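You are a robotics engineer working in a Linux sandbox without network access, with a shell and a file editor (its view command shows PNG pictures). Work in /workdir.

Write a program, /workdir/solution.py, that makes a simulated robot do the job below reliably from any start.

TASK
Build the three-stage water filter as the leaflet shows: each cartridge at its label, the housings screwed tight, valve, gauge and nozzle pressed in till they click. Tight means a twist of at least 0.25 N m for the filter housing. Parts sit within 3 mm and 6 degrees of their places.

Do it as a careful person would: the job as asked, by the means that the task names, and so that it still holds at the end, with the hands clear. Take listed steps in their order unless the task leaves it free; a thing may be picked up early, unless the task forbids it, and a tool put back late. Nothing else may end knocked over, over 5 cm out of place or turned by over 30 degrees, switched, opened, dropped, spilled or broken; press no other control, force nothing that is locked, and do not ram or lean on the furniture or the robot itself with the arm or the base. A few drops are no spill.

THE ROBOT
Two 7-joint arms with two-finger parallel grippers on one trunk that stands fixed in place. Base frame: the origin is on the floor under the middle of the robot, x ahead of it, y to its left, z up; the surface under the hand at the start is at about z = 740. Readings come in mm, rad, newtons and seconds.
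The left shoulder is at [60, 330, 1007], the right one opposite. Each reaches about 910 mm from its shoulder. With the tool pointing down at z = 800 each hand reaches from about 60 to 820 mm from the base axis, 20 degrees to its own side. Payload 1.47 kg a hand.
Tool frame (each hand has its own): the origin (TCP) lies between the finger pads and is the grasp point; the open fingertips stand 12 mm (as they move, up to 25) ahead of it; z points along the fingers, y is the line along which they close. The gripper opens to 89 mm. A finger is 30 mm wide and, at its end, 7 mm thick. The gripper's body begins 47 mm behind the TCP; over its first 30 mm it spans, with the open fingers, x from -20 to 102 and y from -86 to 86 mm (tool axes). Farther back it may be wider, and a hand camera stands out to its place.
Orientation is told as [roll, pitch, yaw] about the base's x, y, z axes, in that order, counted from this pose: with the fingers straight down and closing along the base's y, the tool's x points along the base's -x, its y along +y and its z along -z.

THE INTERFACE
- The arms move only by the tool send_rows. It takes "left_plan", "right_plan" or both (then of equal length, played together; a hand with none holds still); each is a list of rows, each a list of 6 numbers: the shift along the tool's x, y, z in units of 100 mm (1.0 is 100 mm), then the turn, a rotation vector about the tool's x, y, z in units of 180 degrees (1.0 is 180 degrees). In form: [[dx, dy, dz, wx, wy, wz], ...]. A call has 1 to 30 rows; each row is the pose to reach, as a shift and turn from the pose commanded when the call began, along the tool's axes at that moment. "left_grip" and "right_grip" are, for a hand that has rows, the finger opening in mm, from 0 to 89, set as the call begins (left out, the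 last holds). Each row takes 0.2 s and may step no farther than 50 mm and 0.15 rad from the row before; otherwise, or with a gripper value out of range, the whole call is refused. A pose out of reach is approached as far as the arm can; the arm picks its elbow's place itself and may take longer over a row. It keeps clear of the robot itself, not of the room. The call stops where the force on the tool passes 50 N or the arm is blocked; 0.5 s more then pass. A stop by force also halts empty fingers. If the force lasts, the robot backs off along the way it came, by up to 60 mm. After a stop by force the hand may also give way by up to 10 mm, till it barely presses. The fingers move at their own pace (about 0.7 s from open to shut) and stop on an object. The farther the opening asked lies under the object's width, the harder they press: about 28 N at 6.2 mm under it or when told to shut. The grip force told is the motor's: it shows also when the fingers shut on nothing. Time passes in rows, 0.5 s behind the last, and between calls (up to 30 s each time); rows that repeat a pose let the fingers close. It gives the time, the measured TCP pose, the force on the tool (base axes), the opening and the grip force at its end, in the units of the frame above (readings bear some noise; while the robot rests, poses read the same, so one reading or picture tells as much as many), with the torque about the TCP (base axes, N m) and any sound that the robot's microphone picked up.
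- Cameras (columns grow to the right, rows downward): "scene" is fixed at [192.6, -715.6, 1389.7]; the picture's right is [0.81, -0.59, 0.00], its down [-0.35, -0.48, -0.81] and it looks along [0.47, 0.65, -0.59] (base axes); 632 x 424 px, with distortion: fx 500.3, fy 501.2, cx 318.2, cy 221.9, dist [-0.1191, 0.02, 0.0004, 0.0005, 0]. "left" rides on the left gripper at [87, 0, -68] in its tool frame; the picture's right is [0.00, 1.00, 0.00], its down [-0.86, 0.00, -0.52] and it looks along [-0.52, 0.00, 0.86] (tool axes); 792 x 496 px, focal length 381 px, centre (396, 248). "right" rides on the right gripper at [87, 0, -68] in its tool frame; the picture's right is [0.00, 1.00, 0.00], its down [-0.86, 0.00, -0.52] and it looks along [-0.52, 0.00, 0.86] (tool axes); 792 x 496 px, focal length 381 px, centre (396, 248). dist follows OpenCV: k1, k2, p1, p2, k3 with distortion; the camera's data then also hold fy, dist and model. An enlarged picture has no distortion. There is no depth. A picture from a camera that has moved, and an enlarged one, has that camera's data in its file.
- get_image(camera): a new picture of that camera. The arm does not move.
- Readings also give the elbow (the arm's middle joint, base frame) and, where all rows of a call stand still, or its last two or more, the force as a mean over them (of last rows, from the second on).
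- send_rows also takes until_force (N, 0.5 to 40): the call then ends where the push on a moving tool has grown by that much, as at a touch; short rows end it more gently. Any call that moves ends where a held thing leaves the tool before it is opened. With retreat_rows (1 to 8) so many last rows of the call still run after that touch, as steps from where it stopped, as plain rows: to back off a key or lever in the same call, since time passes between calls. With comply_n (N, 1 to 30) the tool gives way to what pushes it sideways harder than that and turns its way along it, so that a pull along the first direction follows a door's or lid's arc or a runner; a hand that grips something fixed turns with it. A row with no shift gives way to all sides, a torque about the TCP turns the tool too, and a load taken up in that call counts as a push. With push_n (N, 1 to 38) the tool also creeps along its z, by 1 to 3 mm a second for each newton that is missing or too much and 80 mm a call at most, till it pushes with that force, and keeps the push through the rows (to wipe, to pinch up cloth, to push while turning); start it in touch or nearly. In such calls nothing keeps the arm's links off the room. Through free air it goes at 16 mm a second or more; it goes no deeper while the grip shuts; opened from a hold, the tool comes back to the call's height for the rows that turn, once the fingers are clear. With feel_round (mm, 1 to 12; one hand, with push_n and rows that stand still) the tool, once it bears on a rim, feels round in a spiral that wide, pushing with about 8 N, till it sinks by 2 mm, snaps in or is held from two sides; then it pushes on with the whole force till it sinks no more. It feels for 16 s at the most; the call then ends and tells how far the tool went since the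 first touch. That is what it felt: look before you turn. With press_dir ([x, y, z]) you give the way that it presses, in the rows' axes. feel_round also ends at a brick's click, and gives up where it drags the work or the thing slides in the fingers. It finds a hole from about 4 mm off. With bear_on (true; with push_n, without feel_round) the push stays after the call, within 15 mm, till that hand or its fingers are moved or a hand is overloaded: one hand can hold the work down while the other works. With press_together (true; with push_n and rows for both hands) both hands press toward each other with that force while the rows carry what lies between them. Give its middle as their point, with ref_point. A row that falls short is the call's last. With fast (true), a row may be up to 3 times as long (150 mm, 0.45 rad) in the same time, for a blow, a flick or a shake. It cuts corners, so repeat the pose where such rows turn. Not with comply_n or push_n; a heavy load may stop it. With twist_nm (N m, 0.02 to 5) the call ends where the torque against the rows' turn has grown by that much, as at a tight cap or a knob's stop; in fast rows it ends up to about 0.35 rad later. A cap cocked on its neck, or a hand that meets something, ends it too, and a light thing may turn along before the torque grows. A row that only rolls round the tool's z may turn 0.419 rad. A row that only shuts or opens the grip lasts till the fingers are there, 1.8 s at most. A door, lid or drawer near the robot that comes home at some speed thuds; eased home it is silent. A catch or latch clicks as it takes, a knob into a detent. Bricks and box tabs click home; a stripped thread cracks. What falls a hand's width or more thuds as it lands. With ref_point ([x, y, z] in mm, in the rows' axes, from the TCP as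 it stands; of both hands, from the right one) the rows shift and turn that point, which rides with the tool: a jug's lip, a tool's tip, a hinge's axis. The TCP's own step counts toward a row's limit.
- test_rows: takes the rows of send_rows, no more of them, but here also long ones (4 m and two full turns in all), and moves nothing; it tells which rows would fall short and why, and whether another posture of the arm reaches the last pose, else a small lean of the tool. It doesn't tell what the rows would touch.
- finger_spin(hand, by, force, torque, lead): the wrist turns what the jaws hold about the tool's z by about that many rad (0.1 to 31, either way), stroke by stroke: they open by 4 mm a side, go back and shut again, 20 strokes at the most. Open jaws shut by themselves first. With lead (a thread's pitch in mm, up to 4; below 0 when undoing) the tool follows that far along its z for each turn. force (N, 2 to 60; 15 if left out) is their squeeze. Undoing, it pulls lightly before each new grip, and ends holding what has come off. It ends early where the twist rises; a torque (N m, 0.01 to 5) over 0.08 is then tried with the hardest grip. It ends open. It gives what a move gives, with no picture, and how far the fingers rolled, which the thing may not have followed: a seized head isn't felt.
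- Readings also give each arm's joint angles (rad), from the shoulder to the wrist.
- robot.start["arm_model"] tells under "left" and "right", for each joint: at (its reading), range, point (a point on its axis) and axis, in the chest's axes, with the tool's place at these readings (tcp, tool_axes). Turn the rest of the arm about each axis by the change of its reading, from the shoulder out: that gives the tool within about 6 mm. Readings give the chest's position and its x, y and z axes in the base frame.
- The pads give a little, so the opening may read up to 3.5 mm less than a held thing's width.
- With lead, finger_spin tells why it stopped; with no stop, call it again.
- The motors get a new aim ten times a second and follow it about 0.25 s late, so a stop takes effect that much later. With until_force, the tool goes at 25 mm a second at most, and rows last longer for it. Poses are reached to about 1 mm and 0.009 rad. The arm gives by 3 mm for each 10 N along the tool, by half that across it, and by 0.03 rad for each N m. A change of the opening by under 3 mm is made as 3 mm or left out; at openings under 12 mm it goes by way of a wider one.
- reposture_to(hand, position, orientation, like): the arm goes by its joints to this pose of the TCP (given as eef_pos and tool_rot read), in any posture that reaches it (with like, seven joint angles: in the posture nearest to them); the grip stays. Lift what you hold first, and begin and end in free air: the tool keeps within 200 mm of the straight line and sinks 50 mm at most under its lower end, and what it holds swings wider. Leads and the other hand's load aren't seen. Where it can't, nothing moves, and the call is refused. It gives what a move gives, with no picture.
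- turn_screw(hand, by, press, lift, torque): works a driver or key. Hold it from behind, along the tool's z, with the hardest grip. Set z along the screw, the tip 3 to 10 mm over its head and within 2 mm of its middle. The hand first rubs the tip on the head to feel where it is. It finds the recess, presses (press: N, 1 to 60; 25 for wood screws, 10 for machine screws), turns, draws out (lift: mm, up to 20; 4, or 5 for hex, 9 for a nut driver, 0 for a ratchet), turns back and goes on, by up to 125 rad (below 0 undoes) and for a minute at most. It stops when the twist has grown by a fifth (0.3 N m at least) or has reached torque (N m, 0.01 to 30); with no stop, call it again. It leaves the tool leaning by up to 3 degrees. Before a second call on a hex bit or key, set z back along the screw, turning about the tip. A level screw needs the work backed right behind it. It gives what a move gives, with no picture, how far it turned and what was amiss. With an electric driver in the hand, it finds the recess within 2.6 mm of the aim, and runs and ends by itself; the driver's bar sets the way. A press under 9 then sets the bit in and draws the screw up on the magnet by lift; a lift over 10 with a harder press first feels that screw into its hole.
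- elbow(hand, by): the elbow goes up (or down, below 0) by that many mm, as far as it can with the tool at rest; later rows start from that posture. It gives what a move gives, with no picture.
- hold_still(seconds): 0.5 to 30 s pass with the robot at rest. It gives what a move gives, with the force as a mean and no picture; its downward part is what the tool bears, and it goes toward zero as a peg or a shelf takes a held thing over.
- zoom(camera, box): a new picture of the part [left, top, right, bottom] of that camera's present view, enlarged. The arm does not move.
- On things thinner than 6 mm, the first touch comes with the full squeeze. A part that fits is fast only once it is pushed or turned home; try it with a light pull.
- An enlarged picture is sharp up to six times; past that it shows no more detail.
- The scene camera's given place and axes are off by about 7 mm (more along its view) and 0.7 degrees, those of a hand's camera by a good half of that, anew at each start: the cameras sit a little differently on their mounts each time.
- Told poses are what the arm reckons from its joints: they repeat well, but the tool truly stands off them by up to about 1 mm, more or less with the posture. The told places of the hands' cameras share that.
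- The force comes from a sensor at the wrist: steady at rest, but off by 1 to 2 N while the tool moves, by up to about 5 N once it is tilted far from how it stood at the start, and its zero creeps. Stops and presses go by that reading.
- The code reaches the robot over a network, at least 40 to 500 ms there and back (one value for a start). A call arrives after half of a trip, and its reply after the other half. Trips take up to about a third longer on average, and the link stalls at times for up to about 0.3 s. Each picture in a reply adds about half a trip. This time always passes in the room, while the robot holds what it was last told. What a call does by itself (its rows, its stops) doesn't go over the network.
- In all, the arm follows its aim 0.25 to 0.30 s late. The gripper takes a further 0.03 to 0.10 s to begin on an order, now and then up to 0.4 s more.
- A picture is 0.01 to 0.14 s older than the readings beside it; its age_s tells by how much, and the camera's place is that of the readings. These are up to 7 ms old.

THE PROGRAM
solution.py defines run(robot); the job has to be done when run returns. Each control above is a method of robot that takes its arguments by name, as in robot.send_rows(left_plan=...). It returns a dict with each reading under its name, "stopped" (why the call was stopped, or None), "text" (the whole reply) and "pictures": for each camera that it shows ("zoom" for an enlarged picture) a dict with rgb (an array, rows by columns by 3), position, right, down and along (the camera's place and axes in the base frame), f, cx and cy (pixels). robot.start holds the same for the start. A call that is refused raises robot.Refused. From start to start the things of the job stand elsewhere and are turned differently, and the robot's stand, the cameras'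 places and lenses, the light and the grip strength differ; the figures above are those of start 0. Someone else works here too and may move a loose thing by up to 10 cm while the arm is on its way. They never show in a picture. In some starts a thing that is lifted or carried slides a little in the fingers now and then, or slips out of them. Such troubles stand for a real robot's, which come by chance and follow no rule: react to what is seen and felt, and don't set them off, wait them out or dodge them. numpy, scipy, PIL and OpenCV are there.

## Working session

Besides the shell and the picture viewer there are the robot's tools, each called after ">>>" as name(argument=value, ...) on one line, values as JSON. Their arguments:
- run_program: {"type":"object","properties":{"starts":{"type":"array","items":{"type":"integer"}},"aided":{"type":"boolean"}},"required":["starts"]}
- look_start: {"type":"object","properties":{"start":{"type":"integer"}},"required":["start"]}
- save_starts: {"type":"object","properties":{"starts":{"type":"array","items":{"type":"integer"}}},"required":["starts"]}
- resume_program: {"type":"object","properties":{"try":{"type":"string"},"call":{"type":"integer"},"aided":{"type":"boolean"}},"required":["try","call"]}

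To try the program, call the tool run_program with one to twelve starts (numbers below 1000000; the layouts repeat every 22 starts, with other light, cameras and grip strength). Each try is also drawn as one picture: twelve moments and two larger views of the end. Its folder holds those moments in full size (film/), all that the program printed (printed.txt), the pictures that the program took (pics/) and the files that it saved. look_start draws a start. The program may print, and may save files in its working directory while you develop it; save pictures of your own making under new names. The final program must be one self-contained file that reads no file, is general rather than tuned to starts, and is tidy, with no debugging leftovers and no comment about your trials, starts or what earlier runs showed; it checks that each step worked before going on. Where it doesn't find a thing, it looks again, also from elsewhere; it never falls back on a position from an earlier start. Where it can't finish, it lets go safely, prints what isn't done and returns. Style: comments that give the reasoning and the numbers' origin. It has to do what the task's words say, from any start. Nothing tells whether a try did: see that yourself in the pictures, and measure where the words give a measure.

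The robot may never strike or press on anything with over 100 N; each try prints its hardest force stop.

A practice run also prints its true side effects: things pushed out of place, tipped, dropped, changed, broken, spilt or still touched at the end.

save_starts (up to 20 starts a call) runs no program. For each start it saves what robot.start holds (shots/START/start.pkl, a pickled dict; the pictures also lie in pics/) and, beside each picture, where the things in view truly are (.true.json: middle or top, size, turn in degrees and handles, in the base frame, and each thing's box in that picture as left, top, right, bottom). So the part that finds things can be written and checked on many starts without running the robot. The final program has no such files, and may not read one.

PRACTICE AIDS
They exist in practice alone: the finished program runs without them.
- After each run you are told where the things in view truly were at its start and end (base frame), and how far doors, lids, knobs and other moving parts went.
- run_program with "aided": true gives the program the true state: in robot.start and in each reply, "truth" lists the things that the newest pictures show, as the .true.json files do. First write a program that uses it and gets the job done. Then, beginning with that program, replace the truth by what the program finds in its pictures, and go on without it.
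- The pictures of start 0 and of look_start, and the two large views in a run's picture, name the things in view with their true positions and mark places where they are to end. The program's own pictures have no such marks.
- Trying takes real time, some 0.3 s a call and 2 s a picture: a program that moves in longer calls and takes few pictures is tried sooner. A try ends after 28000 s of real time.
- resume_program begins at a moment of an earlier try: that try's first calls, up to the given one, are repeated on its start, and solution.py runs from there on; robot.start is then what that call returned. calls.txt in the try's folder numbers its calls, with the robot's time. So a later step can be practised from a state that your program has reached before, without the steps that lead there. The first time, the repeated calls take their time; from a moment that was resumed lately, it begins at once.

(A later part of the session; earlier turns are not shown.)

```bash
cd /workdir; sed -n 471,950p src/p7_job.py
```

```text
        self.withdraw(stance)
        thing.pose = at_rest(thing)
        if self.gone(thing, [arm.picture()], 6):
            raise Trouble(f"the {thing.kind.name} has rolled away", thing)

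    def from_above(self, thing, tips, width, turning=0.0):
        """The easiest stance of a hand along a standing part's axis, with the fingertips `tips` mm over
        that part's foot, from which the wrist can turn it by some angle. A spout has to lie along the pads."""
        grips = [grip_at(0, thing.pose @ shift(z=tips + PAD) @ spin @ pose(TOOL_DOWN), width, thing.pose)
                 for spin in ROUND[::12 if thing.kind is NOZZLE else 1]]
        stances = [self.room.stance(strain + 0.2 * (apart(arm.pose, parking(arm)) < 20), arm, grips[i].tool, joints, thing, thing.pose, width)
                   for arm in self.arms for strain, i, joints in self.room.reachable(arm, [grip.tool for grip in grips], 45)
                   if arm.chain.can_roll(joints, turning)]
        if not any(stances):
            raise Trouble(f"no hand gets at the {thing.kind.name} from above")
        return min(filter(None, stances), key=lambda stance: stance.cost)

    def set_fingers_on(self, thing, opening):
        """Sets the fingertips lightly on top of a standing part. Returns the arm and how high the part's foot is."""
        top = thing.kind.top
        stance = self.from_above(thing, top + 6, opening)._replace(opening=opening, back=0)
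        arm = stance.arm
        self.hover(stance, 40)
        arm.touch(raised(stance.tool, -20), 3)
        return arm, arm.pose[2, 3] - fingertip(opening) - top


# ---------------------------------------------------------------------------
# The job.
# ---------------------------------------------------------------------------

TIGHT = 0.45     # N m: the 0.25 asked for, and room for the thread's friction and the sensor's error
HARDEST = 47.0   # N: push fits take up to 45, and the robot stops at 50
SEALED = 5.0     # mm over its home: here a fitting has passed its seal, stands firm and meets its catch
# For each fitting: the fingertips' height and its width where it is held from above.
TOP_GRIPS = {VALVE: (55, 12), GAUGE: (32, 38), NOZZLE: (49, 8)}
ATTEMPTS = 12


class Place:
    """Where a part belongs. Over the manifold's foot, its lower end meets what guides it at the
    height `entry`, is let go at `rest`, and ends at `home`."""

    def __init__(self, kind, frame, entry, rest, home):
        self.kind, self.frame, self.entry, self.rest, self.home = kind, frame, entry, rest, home
        self.thing, self.done = None, False
        self.clicks = 0  # how many had been heard before the part was put in
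        self.goals = [(0, raised(frame, rest) @ spin) for spin in ROUND]
        self.rise = max(entry - rest + 28, HOVER)


def upright(where):
    """The attitude nearest to a pose's in which its z axis points up."""
    axis = np.cross(where[:3, 2], UP)
    return turn(*unit(axis) * tilt_of(where)) @ pose(where[:3, :3])


class Job(Hands):
    def __init__(self, robot):
        super().__init__(robot)
        self.places = []
        self.lost = []  # where things were last seen
        self.nooks = itertools.cycle(itertools.product((-150, 150), (110, -110), (0,)))  # round the manifold

    def lay_out(self, views):
        """The places in the leaflet's order. Each cartridge has the colour of its label."""
        def at(x, y=0.0, facing=0.0):
            return self.manifold.pose @ shift(x, y) @ turn(z=rad(facing))

        def share(label, colour):
            points = apply(self.manifold.pose, label.skin(3))
            return sum(view.sample(view.colours[colour], view.project(points)[0])[view.sees(points, self.things)].sum(dtype=float)
                       for view in views)

        colours = max(itertools.permutations(CARTRIDGES), key=lambda order: np.prod([1 + share(*pair) for pair in zip(LABELS, order)]))
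        tube_top = DECK + 88
        self.places = [
            *(Place(RING, at(x), BOSS_TOP, BOSS_TOP + 3, DECK) for x in BOSSES),
            *(Place(TUBE, at(x), BOSS_TOP, DECK, DECK) for x in BOSSES),
            *(Place(CARTRIDGES[colour], at(x), tube_top, BOSS_TOP, BOSS_TOP) for x, colour in zip(BOSSES, colours)),
            *(Place(HOUSING, at(x), tube_top, BOSS_TOP - 3, DECK + RING_HEIGHT) for x in BOSSES),
            *(Place(kind, at(*port, facing), PORT_TOP, PORT_TOP - STEM + SEALED, PORT_TOP - STEM)
              for kind, port, facing in ((VALVE, VALVE_PORT, -90), (GAUGE, GAUGE_PORT, 0), (NOZZLE, NOZZLE_PORT, 0)))]

    # --- getting a part into a hand ---

    def direct(self, thing, place, room=None, limit=DEAREST):
        """The move straight to a place. A ring that leans steeply has to be laid flat first."""
        if thing.kind is RING and tilt_of(thing.pose) > rad(22):
            return None
        return (room or self.room).move(thing, self.picks(thing), place.goals, place.rise, limit)

    def move_to(self, thing, goals, picks, limit=DEAREST):
        """Takes a thing to one of some poses, if that can be done."""
        def plan():
            return self.room.move(thing, self.picks(thing, True), goals, HOVER, limit)

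        if not goals or not self.room.move(thing, picks, goals, HOVER, limit):
            return False
        if thing.kind in STANDS:
            self.slide(thing, plan)
        else:
            self.set_down(self.take(thing, plan), goals)
        return True

    def draw_near(self, ring):
        """Slides the holder toward the robot, if a ring on it lies beyond the reach of an upright hand."""
        holder = self.holder_of(ring)
        outward = (ring.middle - self.nearest_arm(ring.middle).chain.shoulder) * (1, 1, 0)
        if not holder or np.linalg.norm(outward) < UPRIGHT_REACH:
            return False
        gains = [((holder.pose - where)[:3, 3] @ unit(outward), where) for where in self.slides(holder)]
        return self.move_to(holder, [(ramp(gain, 36, 15), where) for gain, where in gains if gain > 15], self.picks(holder, True))

    def bring_near(self, thing, place, room):
        """Takes a part to a stopover on the table if that makes its way easier. Says whether it has a way then."""
        direct = self.direct(thing, place, room)
        if direct and direct.cost < CHEAP:
            return True
        if thing.kind is RING and self.draw_near(thing):
            return self.bring_near(thing, place, room)
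        picks = self.picks(thing, True)
        for poses in itertools.islice(self.table_poses(thing), 9 if self.room.first_pick(thing, picks) else 0):
            alike = abs(poses[0][2, 2]) > 0.5 and not thing.kind.one_sided
            onward = [self.direct(Thing(thing.kind, where), place, room.without(thing), CHEAP) for where in poses[:1 if alike else None]]
            goals = [(move.cost / 2, where) for move, where in zip(itertools.cycle(onward), poses) if move]
            if self.move_to(thing, goals, picks, direct.cost - REGRIP if direct else DEAREST):
                return True
        return bool(direct)

    def make_room(self, thing):
        """Moves a neighbour away from a part that no hand gets at, best one that alone is to blame.
        Another part is set aside, a stand is slid."""
        picks = self.picks(thing, True)
        near = [other for other in self.things if other is not thing and not other.fitted and other.kind is not LEAFLET
                and other.distance(thing.skin).min() < 70 and not (other.kind is RING and self.holder_of(other))]
        for other in sorted(near, key=lambda other: (not self.room.without(other).first_pick(thing, picks), other.distance(thing.middle))):
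            if other.kind in STANDS:
                freed = [(self.room.without(other, Thing(other.kind, where)).first_pick(thing, picks), where) for where in self.slides(other)]
                goals = [(pick.cost, where) for pick, where in freed if pick]
            else:
                goals = [(i, where) for i, poses in enumerate(self.table_poses(other)) for where in poses]
            if self.move_to(other, goals, self.picks(other, True)):
                return True
        return False

    def find_way(self, thing, place, room):
        for _ in range(3):
            if self.bring_near(thing, place, room):
                return
            if not self.make_room(thing):
                break
        self.rake(thing)

    def prepare(self):
        """The housings will bar the way to fittings that lie behind the manifold, so those are fetched
        beforehand. The gauge goes first, as it topples at a touch; then those that need no room made."""
        built = [Thing(HOUSING, raised(place.frame, place.home)) for place in self.places if place.kind is HOUSING]

        def room():
            return Room(self.arms, built + [thing for thing in self.things if thing.kind in (MANIFOLD, LEAFLET, *STANDS, *TOP_GRIPS)])

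        places = sorted((place for place in self.places if place.kind in TOP_GRIPS), key=lambda place: place.kind is not GAUGE)
        for place in [place for place in places if not self.bring_near(self.loose(place)[0], place, room())]:
            self.find_way(self.loose(place)[0], place, room())

    def loose(self, place):
        """The parts that there are for a place. One that lies on the manifold is in the way, so it comes first."""
        things = [thing for thing in self.all_of(place.kind) if not thing.fitted]
        if not things:
            raise Trouble(f"no {place.kind.name} is to be seen")
        return [thing for thing in things if self.manifold.distance(thing.skin).min() < 3 and thing.skin[:, 2].min() > TABLE + 5] or things

    def fetch(self, place):
        """Takes the handiest part for a place, and returns the arm."""
        loose = self.loose(place)
        thing = min(loose, key=lambda thing: getattr(self.direct(thing, place), "cost", DEAREST)) if len(loose) > 1 else loose[0]
        self.find_way(thing, place, self.room)
        return self.take(thing, lambda: self.direct(thing, place))

    # --- fitting it ---

    def mouth(self, place, view):
        """Where a part's lower end has to enter, as seen in the same picture as the part: so the
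        errors of the arm and the camera cancel. A core tube may lean in its bore."""
        manifold = Thing(MANIFOLD, self.manifold.pose)
        fit(manifold, [view], [thing for thing in self.things if thing is not self.manifold], (0.8, 0.8, 0.5, 0, 0, 0))
        foot = manifold.pose @ inverse(self.manifold.pose) @ place.frame
        if place.kind in CARTRIDGES.values():
            tube = min(self.all_of(TUBE), key=lambda tube: apart(tube.pose, foot))
            tube.pose = raised(foot, DECK)
            fit(tube, [view], self.things, (0.3, 0.3, 0.3, 0.015, 0.015, 0), raised(foot, BOSS_TOP - 7))
            return apply(tube.pose, (0, 0, place.entry - DECK)), foot[:3, 3]
        return apply(foot, (0, 0, place.entry)), foot[:3, 3]

    def aim(self, arm, place, felt):
        """Holds the load upright just over its place. Returns the stance, the mouth and the foot of that
        place, and the tool's pose for the load's lower end at the origin. The load is measured from
        24 mm up: lower down, the mouth's rim would be taken for its own."""
        thing = arm.load
        goals = place.goals
        for gap in (36, 16, 16) if thing.kind is RING else (24, 24, 24):
            stance = self.put(arm, goals, place.rise)
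            self.go(arm, raised(stance.tool, place.entry - place.rest + gap), stance.joints)
            view = arm.picture()
            self.measure_load(arm, view, felt)
            if thing.kind is RING and tilt_of(thing.pose) > rad(25):
                raise Trouble("the seal ring hangs askew")
            mouth, foot = self.mouth(place, view)
            held = self.present_grip(arm).held
            now = arm.pose @ held
            goals = [(3 * twisted(spin, np.eye(4)), shift(*foot + place.rest * UP) @ upright(now) @ spin) for spin in ROUND]
            if gap < 36 and tilt_of(now) < rad(3) and np.linalg.norm((now[:3, 3] - mouth)[:2]) < 4:
                break
        tool = upright(now) @ inverse(held)
        arm.settle(shift(*mouth + 14 * UP) @ tool)  # still clear, if the load has slid since
        return stance, mouth, foot, tool

    def guide(self, arm, place):
        """Aims the load at its place, lowers it by feel, and lets it go."""
        thing, fitting = arm.load, place.kind in TOP_GRIPS
        for attempt in range(3):
            stance, mouth, foot, tool = self.aim(arm, place, attempt > 0)
            rest = foot + place.rest * UP
            if thing.kind is RING:
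                # The inner finger comes to rest on the boss, and from there the ring falls round it.
                arm.touch(shift(*mouth - 3 * UP) @ tool, 2, 0.8)
                break
            # A fitting meets its seal 4 mm down. Other parts may seem up to 12 mm higher than they are, after a slide.
            aimed = mouth[2] - 3.5 if fitting else rest[2]
            self.lower(arm, aimed, [shift(*point) @ tool for point in (mouth - 5 * UP, rest - 4 * UP)])
            entered = thing.pose[2, 3] < min(mouth[2] - 1.5, aimed + 12)
            if entered and fitting:
                # Only a push tells the seal, which yields, from the port's rim. The grip passes on some 22 N.
                self.push_past_seal(arm, rest, 18 + 4 * attempt)
                entered = thing.pose[2, 3] < mouth[2] - 6
            if entered:
                break
            # What holds it up is a rim, which tells how high its end truly is.
            rims = [mouth[2], foot[2] + BOSS_TOP] if thing.kind is HOUSING else [mouth[2]]
            rim = min(rims, key=lambda height: abs(height - thing.pose[2, 3]))
            arm.held = inverse(arm.pose) @ raised(thing.pose, rim - thing.pose[2, 3])
            arm.ascend(mouth[2] + 24 - rim, 8)
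        else:
            raise Trouble(f"the {thing.kind.name} does not go into its place")
        arm.follow([raised(arm.aim, 0.5)])
        self.withdraw(stance)

    def insert(self, arm, place):
        """Puts the load into its place. That a round part is there is seen, or in doubt felt;
        a fitting is inspected before it is pressed."""
        thing, place.clicks = arm.load, self.clicks()
        try:
            self.guide(arm, place)
            sure = thing.kind is HOUSING or abs(thing.pose[2, 3] - TABLE - place.rest) < 2.5
        except Mishap:  # what slips out on the last stretch may have fallen right into its place
            if np.linalg.norm((thing.pose - place.frame)[:2, 3]) > 10:
                raise
            self.free_hand(arm)
            sure = False
        thing.pose = raised(place.frame, place.rest)
        if thing.kind is RING:
            self.see_seated(thing, place, arm.picture())
        elif thing.kind not in TOP_GRIPS and not (sure and self.seen_at(thing, thing.pose, arm.picture()) > DOUBTFUL):
            self.feel_in_place(thing, place, place.rest)
        place.thing, thing.fitted = thing, True

    @staticmethod
    def lower(arm, height, way):
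        """Lowers the load till it rests. Where a rim holds it up, the hand feels round for the hole:
        gently, or the part would swing in the fingers."""
        for tool in way:
            if arm.touch(tool, 3.5):
                break
        before = math.inf
        while height + 1.8 < arm.load.pose[2, 3] < before - 1.5:
            before = arm.load.pose[2, 3]
            arm.follow([arm.aim] * 2, push_n=5, feel_round=4, press_dir=(-arm.aim[2, :3]).tolist())
            if arm.load.pose[2, 3] > height:
                arm.follow([raised(arm.aim, 1)])
                arm.touch(raised(arm.aim, height - 4 - arm.load.pose[2, 3]), 3.5)

    def push_past_seal(self, arm, foot, force):
        """Sets a fitting upright in the mouth of its port, and pushes it in so far that it stands alone."""
        held = arm.held
        self.measure_load(arm, arm.picture())
        if np.linalg.norm((arm.load.pose[:3, 3] - foot)[:2]) > 2:  # its end is in the port, so that match is wrong
            arm.held = held
        now = arm.pose @ arm.held
        if tilt_of(now) > rad(2):
            arm.line(shift(*foot[:2], now[2, 3] + 0.5) @ upright(now) @ inverse(arm.held), 1)
        arm.press(force, now[2, 3] - foot[2] - 1.2)

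    def seen_at(self, thing, seat, view):
        """How well a picture bears out that a round part stands in some pose, give or take its play."""
        others, guess = [other for other in self.things if other is not thing], Thing(thing.kind, seat)
        fit(guess, [view], others, (0.8, 0.8, 1, 0.02, 0.02, 0), seat)
        return merit(guess, [view], others)

    def see_seated(self, ring, place, view):
        """Makes sure that a ring lies flat round its boss. Cocked, it has one side on the boss's top."""
        others, seat = [other for other in self.things if other is not ring], raised(place.frame, place.home)
        cocked = [Thing(RING, seat @ way @ shift(3, 0, 7.5) @ turn(y=rad(16))) for way in ROUND[::3]]
        for guess in cocked:
            fit(guess, [view], others, (3, 3, 1, 0.06, 0.06, 0))
        guess, worth = max(cocked, key=lambda guess: merit(guess, [view], others)), self.seen_at(ring, seat, view)
        if merit(guess, [view], others) > max(worth + 0.03, SURE) and tilt_of(guess.pose) > rad(8):
            ring.pose = guess.pose
            raise Trouble("the seal ring lies cocked on its boss")
        if worth < 1.5 * SURE:  # its red shows well, so that a seated ring has 0.6
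            raise Trouble("the seal ring is not at its place", ring)
        ring.pose = seat

    def feel_in_place(self, thing, place, highest):
        """Makes sure by touch that a part's foot is between its home and some height. A core tube is the
        highest thing at its boss, so for a cartridge the fingers come down on either side of it."""
        arm, foot = self.set_fingers_on(thing, 22 * (thing.kind in CARTRIDGES.values()))
        arm.ascend(HOVER)
        thing.pose = raised(place.frame, foot - TABLE)
        if foot - TABLE < place.home - 2.5:
            raise Trouble(f"the {thing.kind.name} is not at its place", thing)
        if foot - TABLE > highest + 2.5:
            fit(thing, [arm.picture()], self.things, (3, 3, 0, 0, 0, 0))
            raise Trouble(f"the {thing.kind.name} is not down in its place")

    def tighten(self, place):
        """Screws a housing down on its ring, and feels that it is down. The thread's pitch is 3 mm."""
        thing = place.thing
        stance = self.from_above(thing, 76, 54)
        arm = stance.arm
        self.hover(stance, 40)
        self.reach_in(stance)
        tight = any("torque" in arm.call("finger_spin", None, hand=arm.name, by=22, force=20, torque=TIGHT, lead=3)
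                    for _ in range(2))
        self.withdraw(stance)
        self.feel_in_place(thing, place, place.home)
        if not tight:
            raise Trouble("the housing does not come tight")

    def inspect(self, place):
        """Finds how deep a fitting stands in its port, how it leans and which way it faces."""
        thing, middle = place.thing, apply(place.frame, (0, 0, 75))
        others = [other for other in self.things if other is not thing]
        views = self.look_round(self.working_arm(), middle, 230, 3)
        seat = raised(place.frame, place.rest)
        guesses = [Thing(thing.kind, raised(seat, height) @ spin) for height in (-4, 3)
                   for spin in (ROUND[::2] if thing.kind.one_sided else ROUND[:1])]
        # Few of its edges tell its turn, so one round is spent on that alone.
        for doubt, keep in (((0.4, 0.4, 2.5, 0.03, 0.03, 0.15), 4), ((0.3, 0.3, 1, 0.02, 0.02, 0.07), 3),
                            ((0, 0, 0, 0, 0, 0.15), 3), ((0.2, 0.2, 0.5, 0.01, 0.01, 0.03), 1)):
            for guess in guesses:
                fit(guess, views, others, doubt, seat, rough=keep > 3)
            guesses = sorted(guesses, key=lambda guess: -merit(guess, views, others))[:keep]
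        if merit(guesses[0], views, others) < DOUBTFUL:
            self.feel_in_place(thing, place, place.entry)
        thing.pose = guesses[0].pose
        # From the side its turn may be 8 degrees off; from above it is good to 2.
        true_turn(thing, self.look_down(middle, 170))

    def seat(self, place):
        """Turns a fitting the way the leaflet shows, and presses it home. That takes more than the
        grip can pass on, so the fingertips bear on the shoulder of valve or nozzle, or on the gauge's rim."""
        thing, pushes = place.thing, 0
        for attempt in range(9):
            self.inspect(place)
            error = wrap(yaw_of(place.frame) - yaw_of(thing.pose))
            height = thing.pose[2, 3] - TABLE
            # The gauge meets its catch only 1 mm over its home, so the height alone proves nothing.
            # Without a click, a part is home only if the hardest push has thrice failed to move it.
            home = height < place.home + SEALED if self.clicks() > place.clicks else height < place.home + SEALED / 2 and pushes > 2
            if home and abs(error) < rad(2 + attempt / 4):
                return
            # Once it is home it turns hard, so a wide turn is checked before the push.
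            push = not home and abs(error) < rad(20)
            error = np.clip(error, -2.4, 2.4)  # the wrist's range always has room for this much
            tips, width = TOP_GRIPS[thing.kind]
            stance = self.from_above(thing, tips, width, error)
            arm = stance.arm
            self.hover(stance, 45)
            self.reach_in(stance)
            self.close_on(arm, thing, inverse(stance.tool) @ thing.pose, width - 4, width + 4)
            goal = shift(*place.frame[:2, 3], TABLE + height) @ turn(z=yaw_of(thing.pose) + error) @ inverse(arm.held)
            arm.line(goal, 10, 0.02 if home else 0.12)
            arm.settle(goal)
            if push and thing.kind is not GAUGE:
                arm.press(HARDEST, 20)
            self.withdraw(stance)
            if push and thing.kind is GAUGE:
                arm, _ = self.set_fingers_on(thing, 26)
                arm.press(HARDEST - 3, 20)
                arm.ascend(20)
            pushes += push
        raise Trouble(f"the {thing.kind.name} does not go home")

    def fill(self, place):
        if not place.thing:
            arm = next((arm for arm in self.arms if arm.load), None) or self.fetch(place)
            self.insert(arm, place)
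        if place.kind is HOUSING:
            self.tighten(place)
        elif place.kind in TOP_GRIPS:
            self.seat(place)
        place.done = True

    # --- when something goes wrong ---

    def free_hand(self, arm):
        """Leaves an arm empty and above the things."""
        if arm.load and not arm.load.fitted:
            self.rise(arm)
            # If the fingers are in the way, it has to drop the last bit.
            self.set_down(arm, [(i + drop, raised(where, drop)) for i, poses in enumerate(self.table_poses(arm.load))
                                for where in poses for drop in (0, 12, 24, 48)])
        arm.load = None
        if apart(arm.pose, parking(arm)) > 20:
            arm.grip(arm.opening + 14)
            self.rise(arm)

    def recover(self):
        """Frees the hands, and looks where the trouble was. What has not turned up there may lie hidden by the manifold."""
        spot = self.working_arm().pose[:3, 3]
        if self.missing():
            spot = self.lost.pop() if self.lost else apply(self.manifold.pose, next(self.nooks))
        for arm in self.arms:
            self.free_hand(arm)
        self.search_near(spot)
        for place, ring in itertools.product(self.places[:3], self.all_of(RING)):
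            # A ring may have slipped round a boss by itself.
            if not place.thing and not ring.fitted and apart(ring.pose, raised(place.frame, place.home)) < 3.5:
                for view in self.look_round(self.nearest_arm(ring.middle), ring.middle, 180, 1):
                    self.see_seated(ring, place, view)
                    place.thing, ring.fitted = ring, True

    def persist(self, step, *arguments):
        """Does a step. After trouble it recovers and tries anew, in another way if the way may be to blame."""
        for arm in self.arms:
            arm.shunned.clear()
        for attempt in range(ATTEMPTS):
            self.stance = None
            try:
                if attempt and self.places:
                    self.recover()
                return step(*arguments)
            except Trouble as trouble:
                print(f"Trying again, as {trouble}.")
                if self.stance and not isinstance(trouble, Mishap):
                    self.stance.arm.shunned.append(self.stance.tool)
                if trouble.lost:
                    self.forget(trouble.lost)
                    self.lost.append(trouble.lost.middle)
                    for place in self.places:
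                        if place.thing is trouble.lost:
                            place.thing, place.done = None, False
        raise Trouble(f"{ATTEMPTS} attempts have failed")

    def build(self):
        self.lay_out(self.persist(self.survey))
        for place in self.places:
            if place is self.places[3]:
                self.persist(self.prepare)
            self.persist(self.fill, place)

    def leave(self):
        """Sets down whatever is still held, and takes the hands away."""
        for arm in self.arms:
            try:
                self.free_hand(arm)
                self.park(arm)
            except Trouble as trouble:
                print(f"The {arm.name} arm stays where it is, as {trouble}.")


def run(robot):
    job = Job(robot)
    try:
        job.build()
    except Trouble as trouble:
        undone = [place.kind.name for place in job.places if not place.done] or ["all parts"]
        print(f"Giving up, as {trouble}. Not fitted: {', '.join(undone)}.")
    job.leave()
```

```bash
cd /workdir; cat src/p5_arm.py; cat src/p3_kin.py
```

```text
# ---------------------------------------------------------------------------
# Moving.
# ---------------------------------------------------------------------------

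GIVE = (0.3, 0.8)  # mm by which the arm yields to each newton, from stiff postures to soft ones
STRIDE = np.array([1, 1, 1, 1, 0.7, 0.7, 0.4])  # stages of a swing for each radian that a joint goes


class Trouble(Exception):
    """A step went otherwise than planned; maybe a thing was lost. The job looks again and tries anew."""

    def __init__(self, reason, lost=None):
        super().__init__(reason)
        self.lost = lost


class Mishap(Trouble):
    """Chance has upset a step, so the way in which it was done is not to blame."""


class Refusal(Trouble):
    """A move was not begun, as there is no way for it."""


class Shortfall(Trouble):
    """The goal of a move lay out of the arm's reach."""


class Overload(Trouble):
    """The robot has stopped at its limit of 50 N."""


def raised(where, height):
    return shift(z=height) @ where


def apart(a, b):
    return np.linalg.norm(a[:3, 3] - b[:3, 3])


def twisted(a, b):
    return np.linalg.norm(rotation_vector(inverse(a) @ b))


def partway(a, b, share):
    way = inverse(a) @ b
    return a @ shift(*share * way[:3, 3]) @ turn(*share * rotation_vector(way))


def told_angles(tool):
    """The roll, pitch and yaw of a tool pose. With the fingers level they are not unique, but any will do."""
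    with warnings.catch_warnings():
        warnings.simplefilter("ignore")
        return Rotation.from_matrix(tool[:3, :3] @ TOOL_DOWN).as_euler("xyz").tolist()


class Arm:
    """One arm, with its latest readings and what it holds."""

    def __init__(self, robot, name):
        self.robot, self.name = robot, name
        start = robot.start
        chest = pose(Rotation.from_matrix(np.transpose(start["chest axes"])).as_matrix(), start["chest position"])
        self.chain = Chain(start["arm_model"][name], chest)
        self.side = self.chain.side
        self.mounting = np.eye(4)          # how the camera truly sits, against how it is told to
        self.load, self.held = None, None  # the thing in the fingers, and its pose in the tool frame
        self.clicks = 0
        self.shunned = []                  # tool poses at which the present step has gone wrong
        self.read(start)
        self.aim = self.pose               # the commanded pose, from which rows are counted

    def read(self, reply):
        def reading(name):
            return np.array(reply[f"{self.name}_{name}"], float)

        self.pose = pose(Rotation.from_euler("xyz", reading("tool_rot")).as_matrix() @ TOOL_DOWN, reading("eef_pos"))
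        self.joints, self.force = reading("joint angles"), reading("wrist_force")
        self.opening = float(reading("grip_width"))
        if self.load:
            self.load.pose = self.pose @ self.held

    def call(self, control, aim, **arguments):
        """Calls a control that should leave the tool commanded to `aim`. Says why it stopped, if it did."""
        try:
            reply = getattr(self.robot, control)(**arguments)
        except self.robot.Refused as refusal:
            raise Refusal(f"a move was refused ({refusal})") from None
        self.read(reply)
        self.clicks += bool(re.search("heard.*(snap|click)", reply["text"]))
        stopped = reply["stopped"] or ""
        short = aim is not None and "out of reach" in reply["text"] and apart(self.pose, aim) > 2
        if aim is not None and "on the row's line" in stopped and apart(self.aim, aim) > 0.1:
            way = (aim - self.aim)[:3, 3]
            aim = partway(self.aim, aim, (self.pose - self.aim)[:3, 3] @ way / (way @ way))
        elif aim is None or stopped or short:
            aim = self.pose
        self.aim = aim
        if self.load and ("left the tool" in stopped or self.opening < 2):
            thing, self.load = self.load, None
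            raise Mishap(f"the {thing.kind.name} left the fingers", thing)
        if "passed its limit" in stopped:
            raise Overload(f"the {self.name} hand has met something")
        if "blocked" in stopped:
            raise Trouble(f"the {self.name} arm is blocked")
        if short:
            raise Shortfall(f"the {self.name} arm falls short of its goal")
        return stopped

    def follow(self, poses, grip=None, **options):
        """Goes through some poses, one row each."""
        steps = [inverse(self.aim) @ p for p in poses]
        options[self.name + "_plan"] = [[*(s[:3, 3] / 100).tolist(), *(rotation_vector(s) / math.pi).tolist()] for s in steps]
        if grip is not None:
            options[self.name + "_grip"] = float(grip)
        return self.call("send_rows", None if "push_n" in options else poses[-1], **options)

    def line(self, target, step=25.0, angle=0.12, **options):
        """Goes straight to a pose, by no more than a step and an angle in each row (a row takes 0.2 s)."""
        start, stopped = self.aim, ""
        count = math.ceil(max(apart(start, target) / step, twisted(start, target) / angle) - 0.02)
        for first in range(0, count, 30):
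            stopped = stopped or self.follow([partway(start, target, (i + 1) / count)
                                              for i in range(first, min(first + 30, count))], **options)
        return stopped

    def ascend(self, height, step=25.0):
        """Goes straight up, or as far up as the arm reaches."""
        with contextlib.suppress(Shortfall):
            self.line(raised(self.aim, height), step)

    def settle(self, target):
        """Goes to a pose in free air. Friction in the joints leaves up to 0.8 mm; more is taken up."""
        self.line(target, 10)
        if apart(self.pose, target) > 0.9:
            self.aim = partway(self.aim, self.pose, 0.7)
            self.line(target)

    def touch(self, target, force, step=1.2):
        """Goes straight toward a pose till it is held up, and says whether it was. A stop comes
        0.25 s late, in which rows of 1.2 mm add 5 N. As the force reads off while the arm moves,
        a stop counts only if it comes twice at the same place."""
        for again in range(6):
            before = self.pose
            if not self.line(target, step, until_force=force):
                return again > 0 and apart(self.pose, before) < 0.8
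            if again and apart(self.pose, before) < 0.8:
                break
        return True

    def press(self, most, depth):
        """Presses straight down, 4 N more at a time, till there is a click, the force is `most` or
        the tool has sunk by `depth`; then eases off. Under load the arm gives sideways too, which
        would cock a part in its hole. So each step aims off by the give that the readings show."""
        straight, idle, clicks, push = self.pose, self.force[2], self.clicks, 0
        for _ in range(25):
            if self.clicks > clicks or push > most - 1 or straight[2, 3] - self.pose[2, 3] > depth:
                break
            more = min(4, most - push)
            ahead = 1 + more / max(push, 6)
            give, tip = (self.pose - self.aim)[:3, 3], rotation_vector(self.pose @ inverse(self.aim))
            aim = pose((turn(*-ahead * tip[:2]) @ straight)[:3, :3], straight[:3, 3] - ahead * give)
            aim[2, 3] = self.aim[2, 3] - more * np.clip(give[2] / max(push, 1), *GIVE)
            try:
                self.follow([aim])
            except Overload:  # when a catch lets go, the loaded arm springs ahead
                break
            push = self.force[2] - idle
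        self.line(raised(straight, self.pose[2, 3] - straight[2, 3]))

    def grip(self, opening):
        self.follow([self.aim], np.clip(opening, 0, WIDEST))

    def swing(self, joints):
        """Goes by the joints to a posture, in stages so short that the arm keeps to the planned way."""
        for stage in np.linspace(self.joints, joints, 2 + int(np.abs((joints - self.joints) * STRIDE).max()))[1:]:
            tool = self.chain.forward(stage)[0][0]
            try:
                self.call("reposture_to", tool, hand=self.name, position=tool[:3, 3].tolist(), like=stage.tolist(),
                          orientation=told_angles(tool))
            except Refusal:  # it wants more room than was planned; rows can trace the same way
                for step in self.chain.forward(np.linspace(self.joints, stage, 6)[1:])[0]:
                    self.line(step)

    def picture(self):
        return View(self.robot.get_image(camera=self.name)["pictures"][self.name], self)
# ---------------------------------------------------------------------------
# The arms: kinematics, and the commands of the robot in base-frame poses.
# ---------------------------------------------------------------------------

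TOOL_DOWN = np.diag([-1.0, 1.0, -1.0])  # the tool's axes where roll, pitch and yaw read zero
JOINT_RESERVE = 0.1    # plans stay this far from the joints' ends, to leave room for corrections
LEAST_EASE = 0.1       # reached with the elbow some 10 mm short of its full stretch
WRIST_BEND = (-1.2, 2.3)  # joint 6: beyond these the hand folds onto the forearm
PARKED = np.array((250.0, 480.0, 1130.0))  # where the left TCP waits while the other arm works; the right one opposite
WILLING = np.array([1, 1, 0.3, 1, 0.6, 1, 1])  # joint 3 swings the elbow aside, so it is spared


def axis_turns(axis, angles):
    """Rotation matrices about one axis, by Rodrigues' formula."""
    x, y, z = axis
    k = np.array([[0, -z, y], [z, 0, -x], [-y, x, 0]])
    return np.eye(3) + np.sin(angles)[:, None, None] * k + (1 - np.cos(angles))[:, None, None] * (k @ k)


class Chain:
    """The kinematics of one arm, for many postures at once."""

    def __init__(self, model, chest):
        self.zero, self.limits = np.array(model["at"]), np.array(model["range"])
        self.points = apply(chest, model["point"])
        self.axes = unit(np.array(model["axis"]) @ chest[:3, :3].T)
        self.tool = chest @ pose(Rotation.from_matrix(np.array(model["tool_axes"]).T).as_matrix(), model["tcp"])
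        self.shoulder = self.points[0]
        self.side = np.sign(self.shoulder[1])

    def forward(self, joints):
        """The tool's poses, and a point on and the direction of each joint's axis."""
        joints = np.atleast_2d(joints)
        frames = np.tile(np.eye(4), (len(joints), 1, 1))
        points, axes = [], []
        for i, (point, axis) in enumerate(zip(self.points, self.axes)):
            points.append(frames[:, :3, :3] @ point + frames[:, :3, 3])
            axes.append(frames[:, :3, :3] @ axis)
            frames[:, :3, :3] = frames[:, :3, :3] @ axis_turns(axis, joints[:, i] - self.zero[i])
            frames[:, :3, 3] = points[-1] - frames[:, :3, :3] @ point
        return frames @ self.tool, np.stack(points, 1), np.stack(axes, 1)

    def slopes(self, joints):
        """The tool's poses and how each joint moves it; 300 mm weigh as much as one radian."""
        tools, points, axes = self.forward(joints)
        return tools, np.concatenate([np.cross(axes, tools[:, None, :3, 3] - points) / 300, axes], 2)

    def solve(self, targets, seeds=None):
        """Postures for tool poses, and which of them are fit for use."""
        targets = np.reshape(targets, (-1, 4, 4))
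        joints = self.first_guess(targets) if seeds is None else np.array(np.broadcast_to(seeds, (len(targets), 7)))
        busy = np.arange(len(targets))
        for _ in range(30):
            tools, slopes = self.slopes(joints[busy])
            error = np.hstack([(targets[busy, :3, 3] - tools[:, :3, 3]) / 300, Rotation.from_matrix(
                targets[busy, :3, :3] @ tools[:, :3, :3].transpose(0, 2, 1)).as_rotvec()])
            far = np.linalg.norm(error, axis=1) > 1e-3
            busy = busy[far]
            if not len(busy):
                break
            slopes = slopes[far] * WILLING[:, None]
            step = WILLING * np.linalg.solve(slopes @ slopes.transpose(0, 2, 1) + 1e-3 * np.eye(7),
                                             slopes @ error[far, :, None])[..., 0]
            joints[busy] += step / np.maximum(1, np.abs(step).max(1, keepdims=True) / 0.4)
            joints[busy, 3] = np.maximum(joints[busy, 3], 0.4)
        if seeds is None:
            joints[:, 6] = wrap(joints[:, 6])
        good = ((joints > self.limits[:, 0] + JOINT_RESERVE) & (joints < self.limits[:, 1] - JOINT_RESERVE)).all(1)
        good &= (joints[:, 5] > WRIST_BEND[0]) & (joints[:, 5] < WRIST_BEND[1])
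        good &= self.ease(joints) > LEAST_EASE
        # The robot keeps a wrist some 220 mm off the middle of the other hand.
        other_hand = (PARKED + (30, 0, 60)) * (1, -self.side, 1)
        good &= np.linalg.norm(self.forward(joints)[1][:, 4:] - other_hand, axis=2).min(1) > 250
        good[busy] = False
        return joints, good

    def first_guess(self, targets):
        """The elbow straight above the line from shoulder to wrist, far from the table."""
        wrist = targets[:, :3, 3] - 250 * targets[:, :3, 2] - self.shoulder
        joints = np.tile([0, 0.3, 0, 1.5, 0, 1.2, 0], (len(targets), 1)).astype(float)
        joints[:, 0] = np.arctan2(wrist[:, 1], wrist[:, 0]) * self.axes[0, 2]
        # The last joint only rolls the tool, so it is set at once and not searched for.
        tools, _, axes = self.forward(joints)
        joints[:, 6] = np.arctan2((np.cross(tools[:, :3, 0], targets[:, :3, 0]) * axes[:, 6]).sum(1),
                                  (tools[:, :3, 0] * targets[:, :3, 0]).sum(1))
        return joints

    def can_roll(self, joints, angle):
        """Whether the last joint has the range to turn a hanging tool so far about the vertical."""
        rolled = joints[6] + angle * self.forward(joints)[2][0, 6, 2]
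        return self.limits[6, 0] + JOINT_RESERVE < rolled < self.limits[6, 1] - JOINT_RESERVE

    def ease(self, joints):
        """How readily the tool moves in its hardest direction: zero in a singular posture."""
        return np.linalg.svd(self.slopes(joints)[1], compute_uv=False)[:, -1]
```

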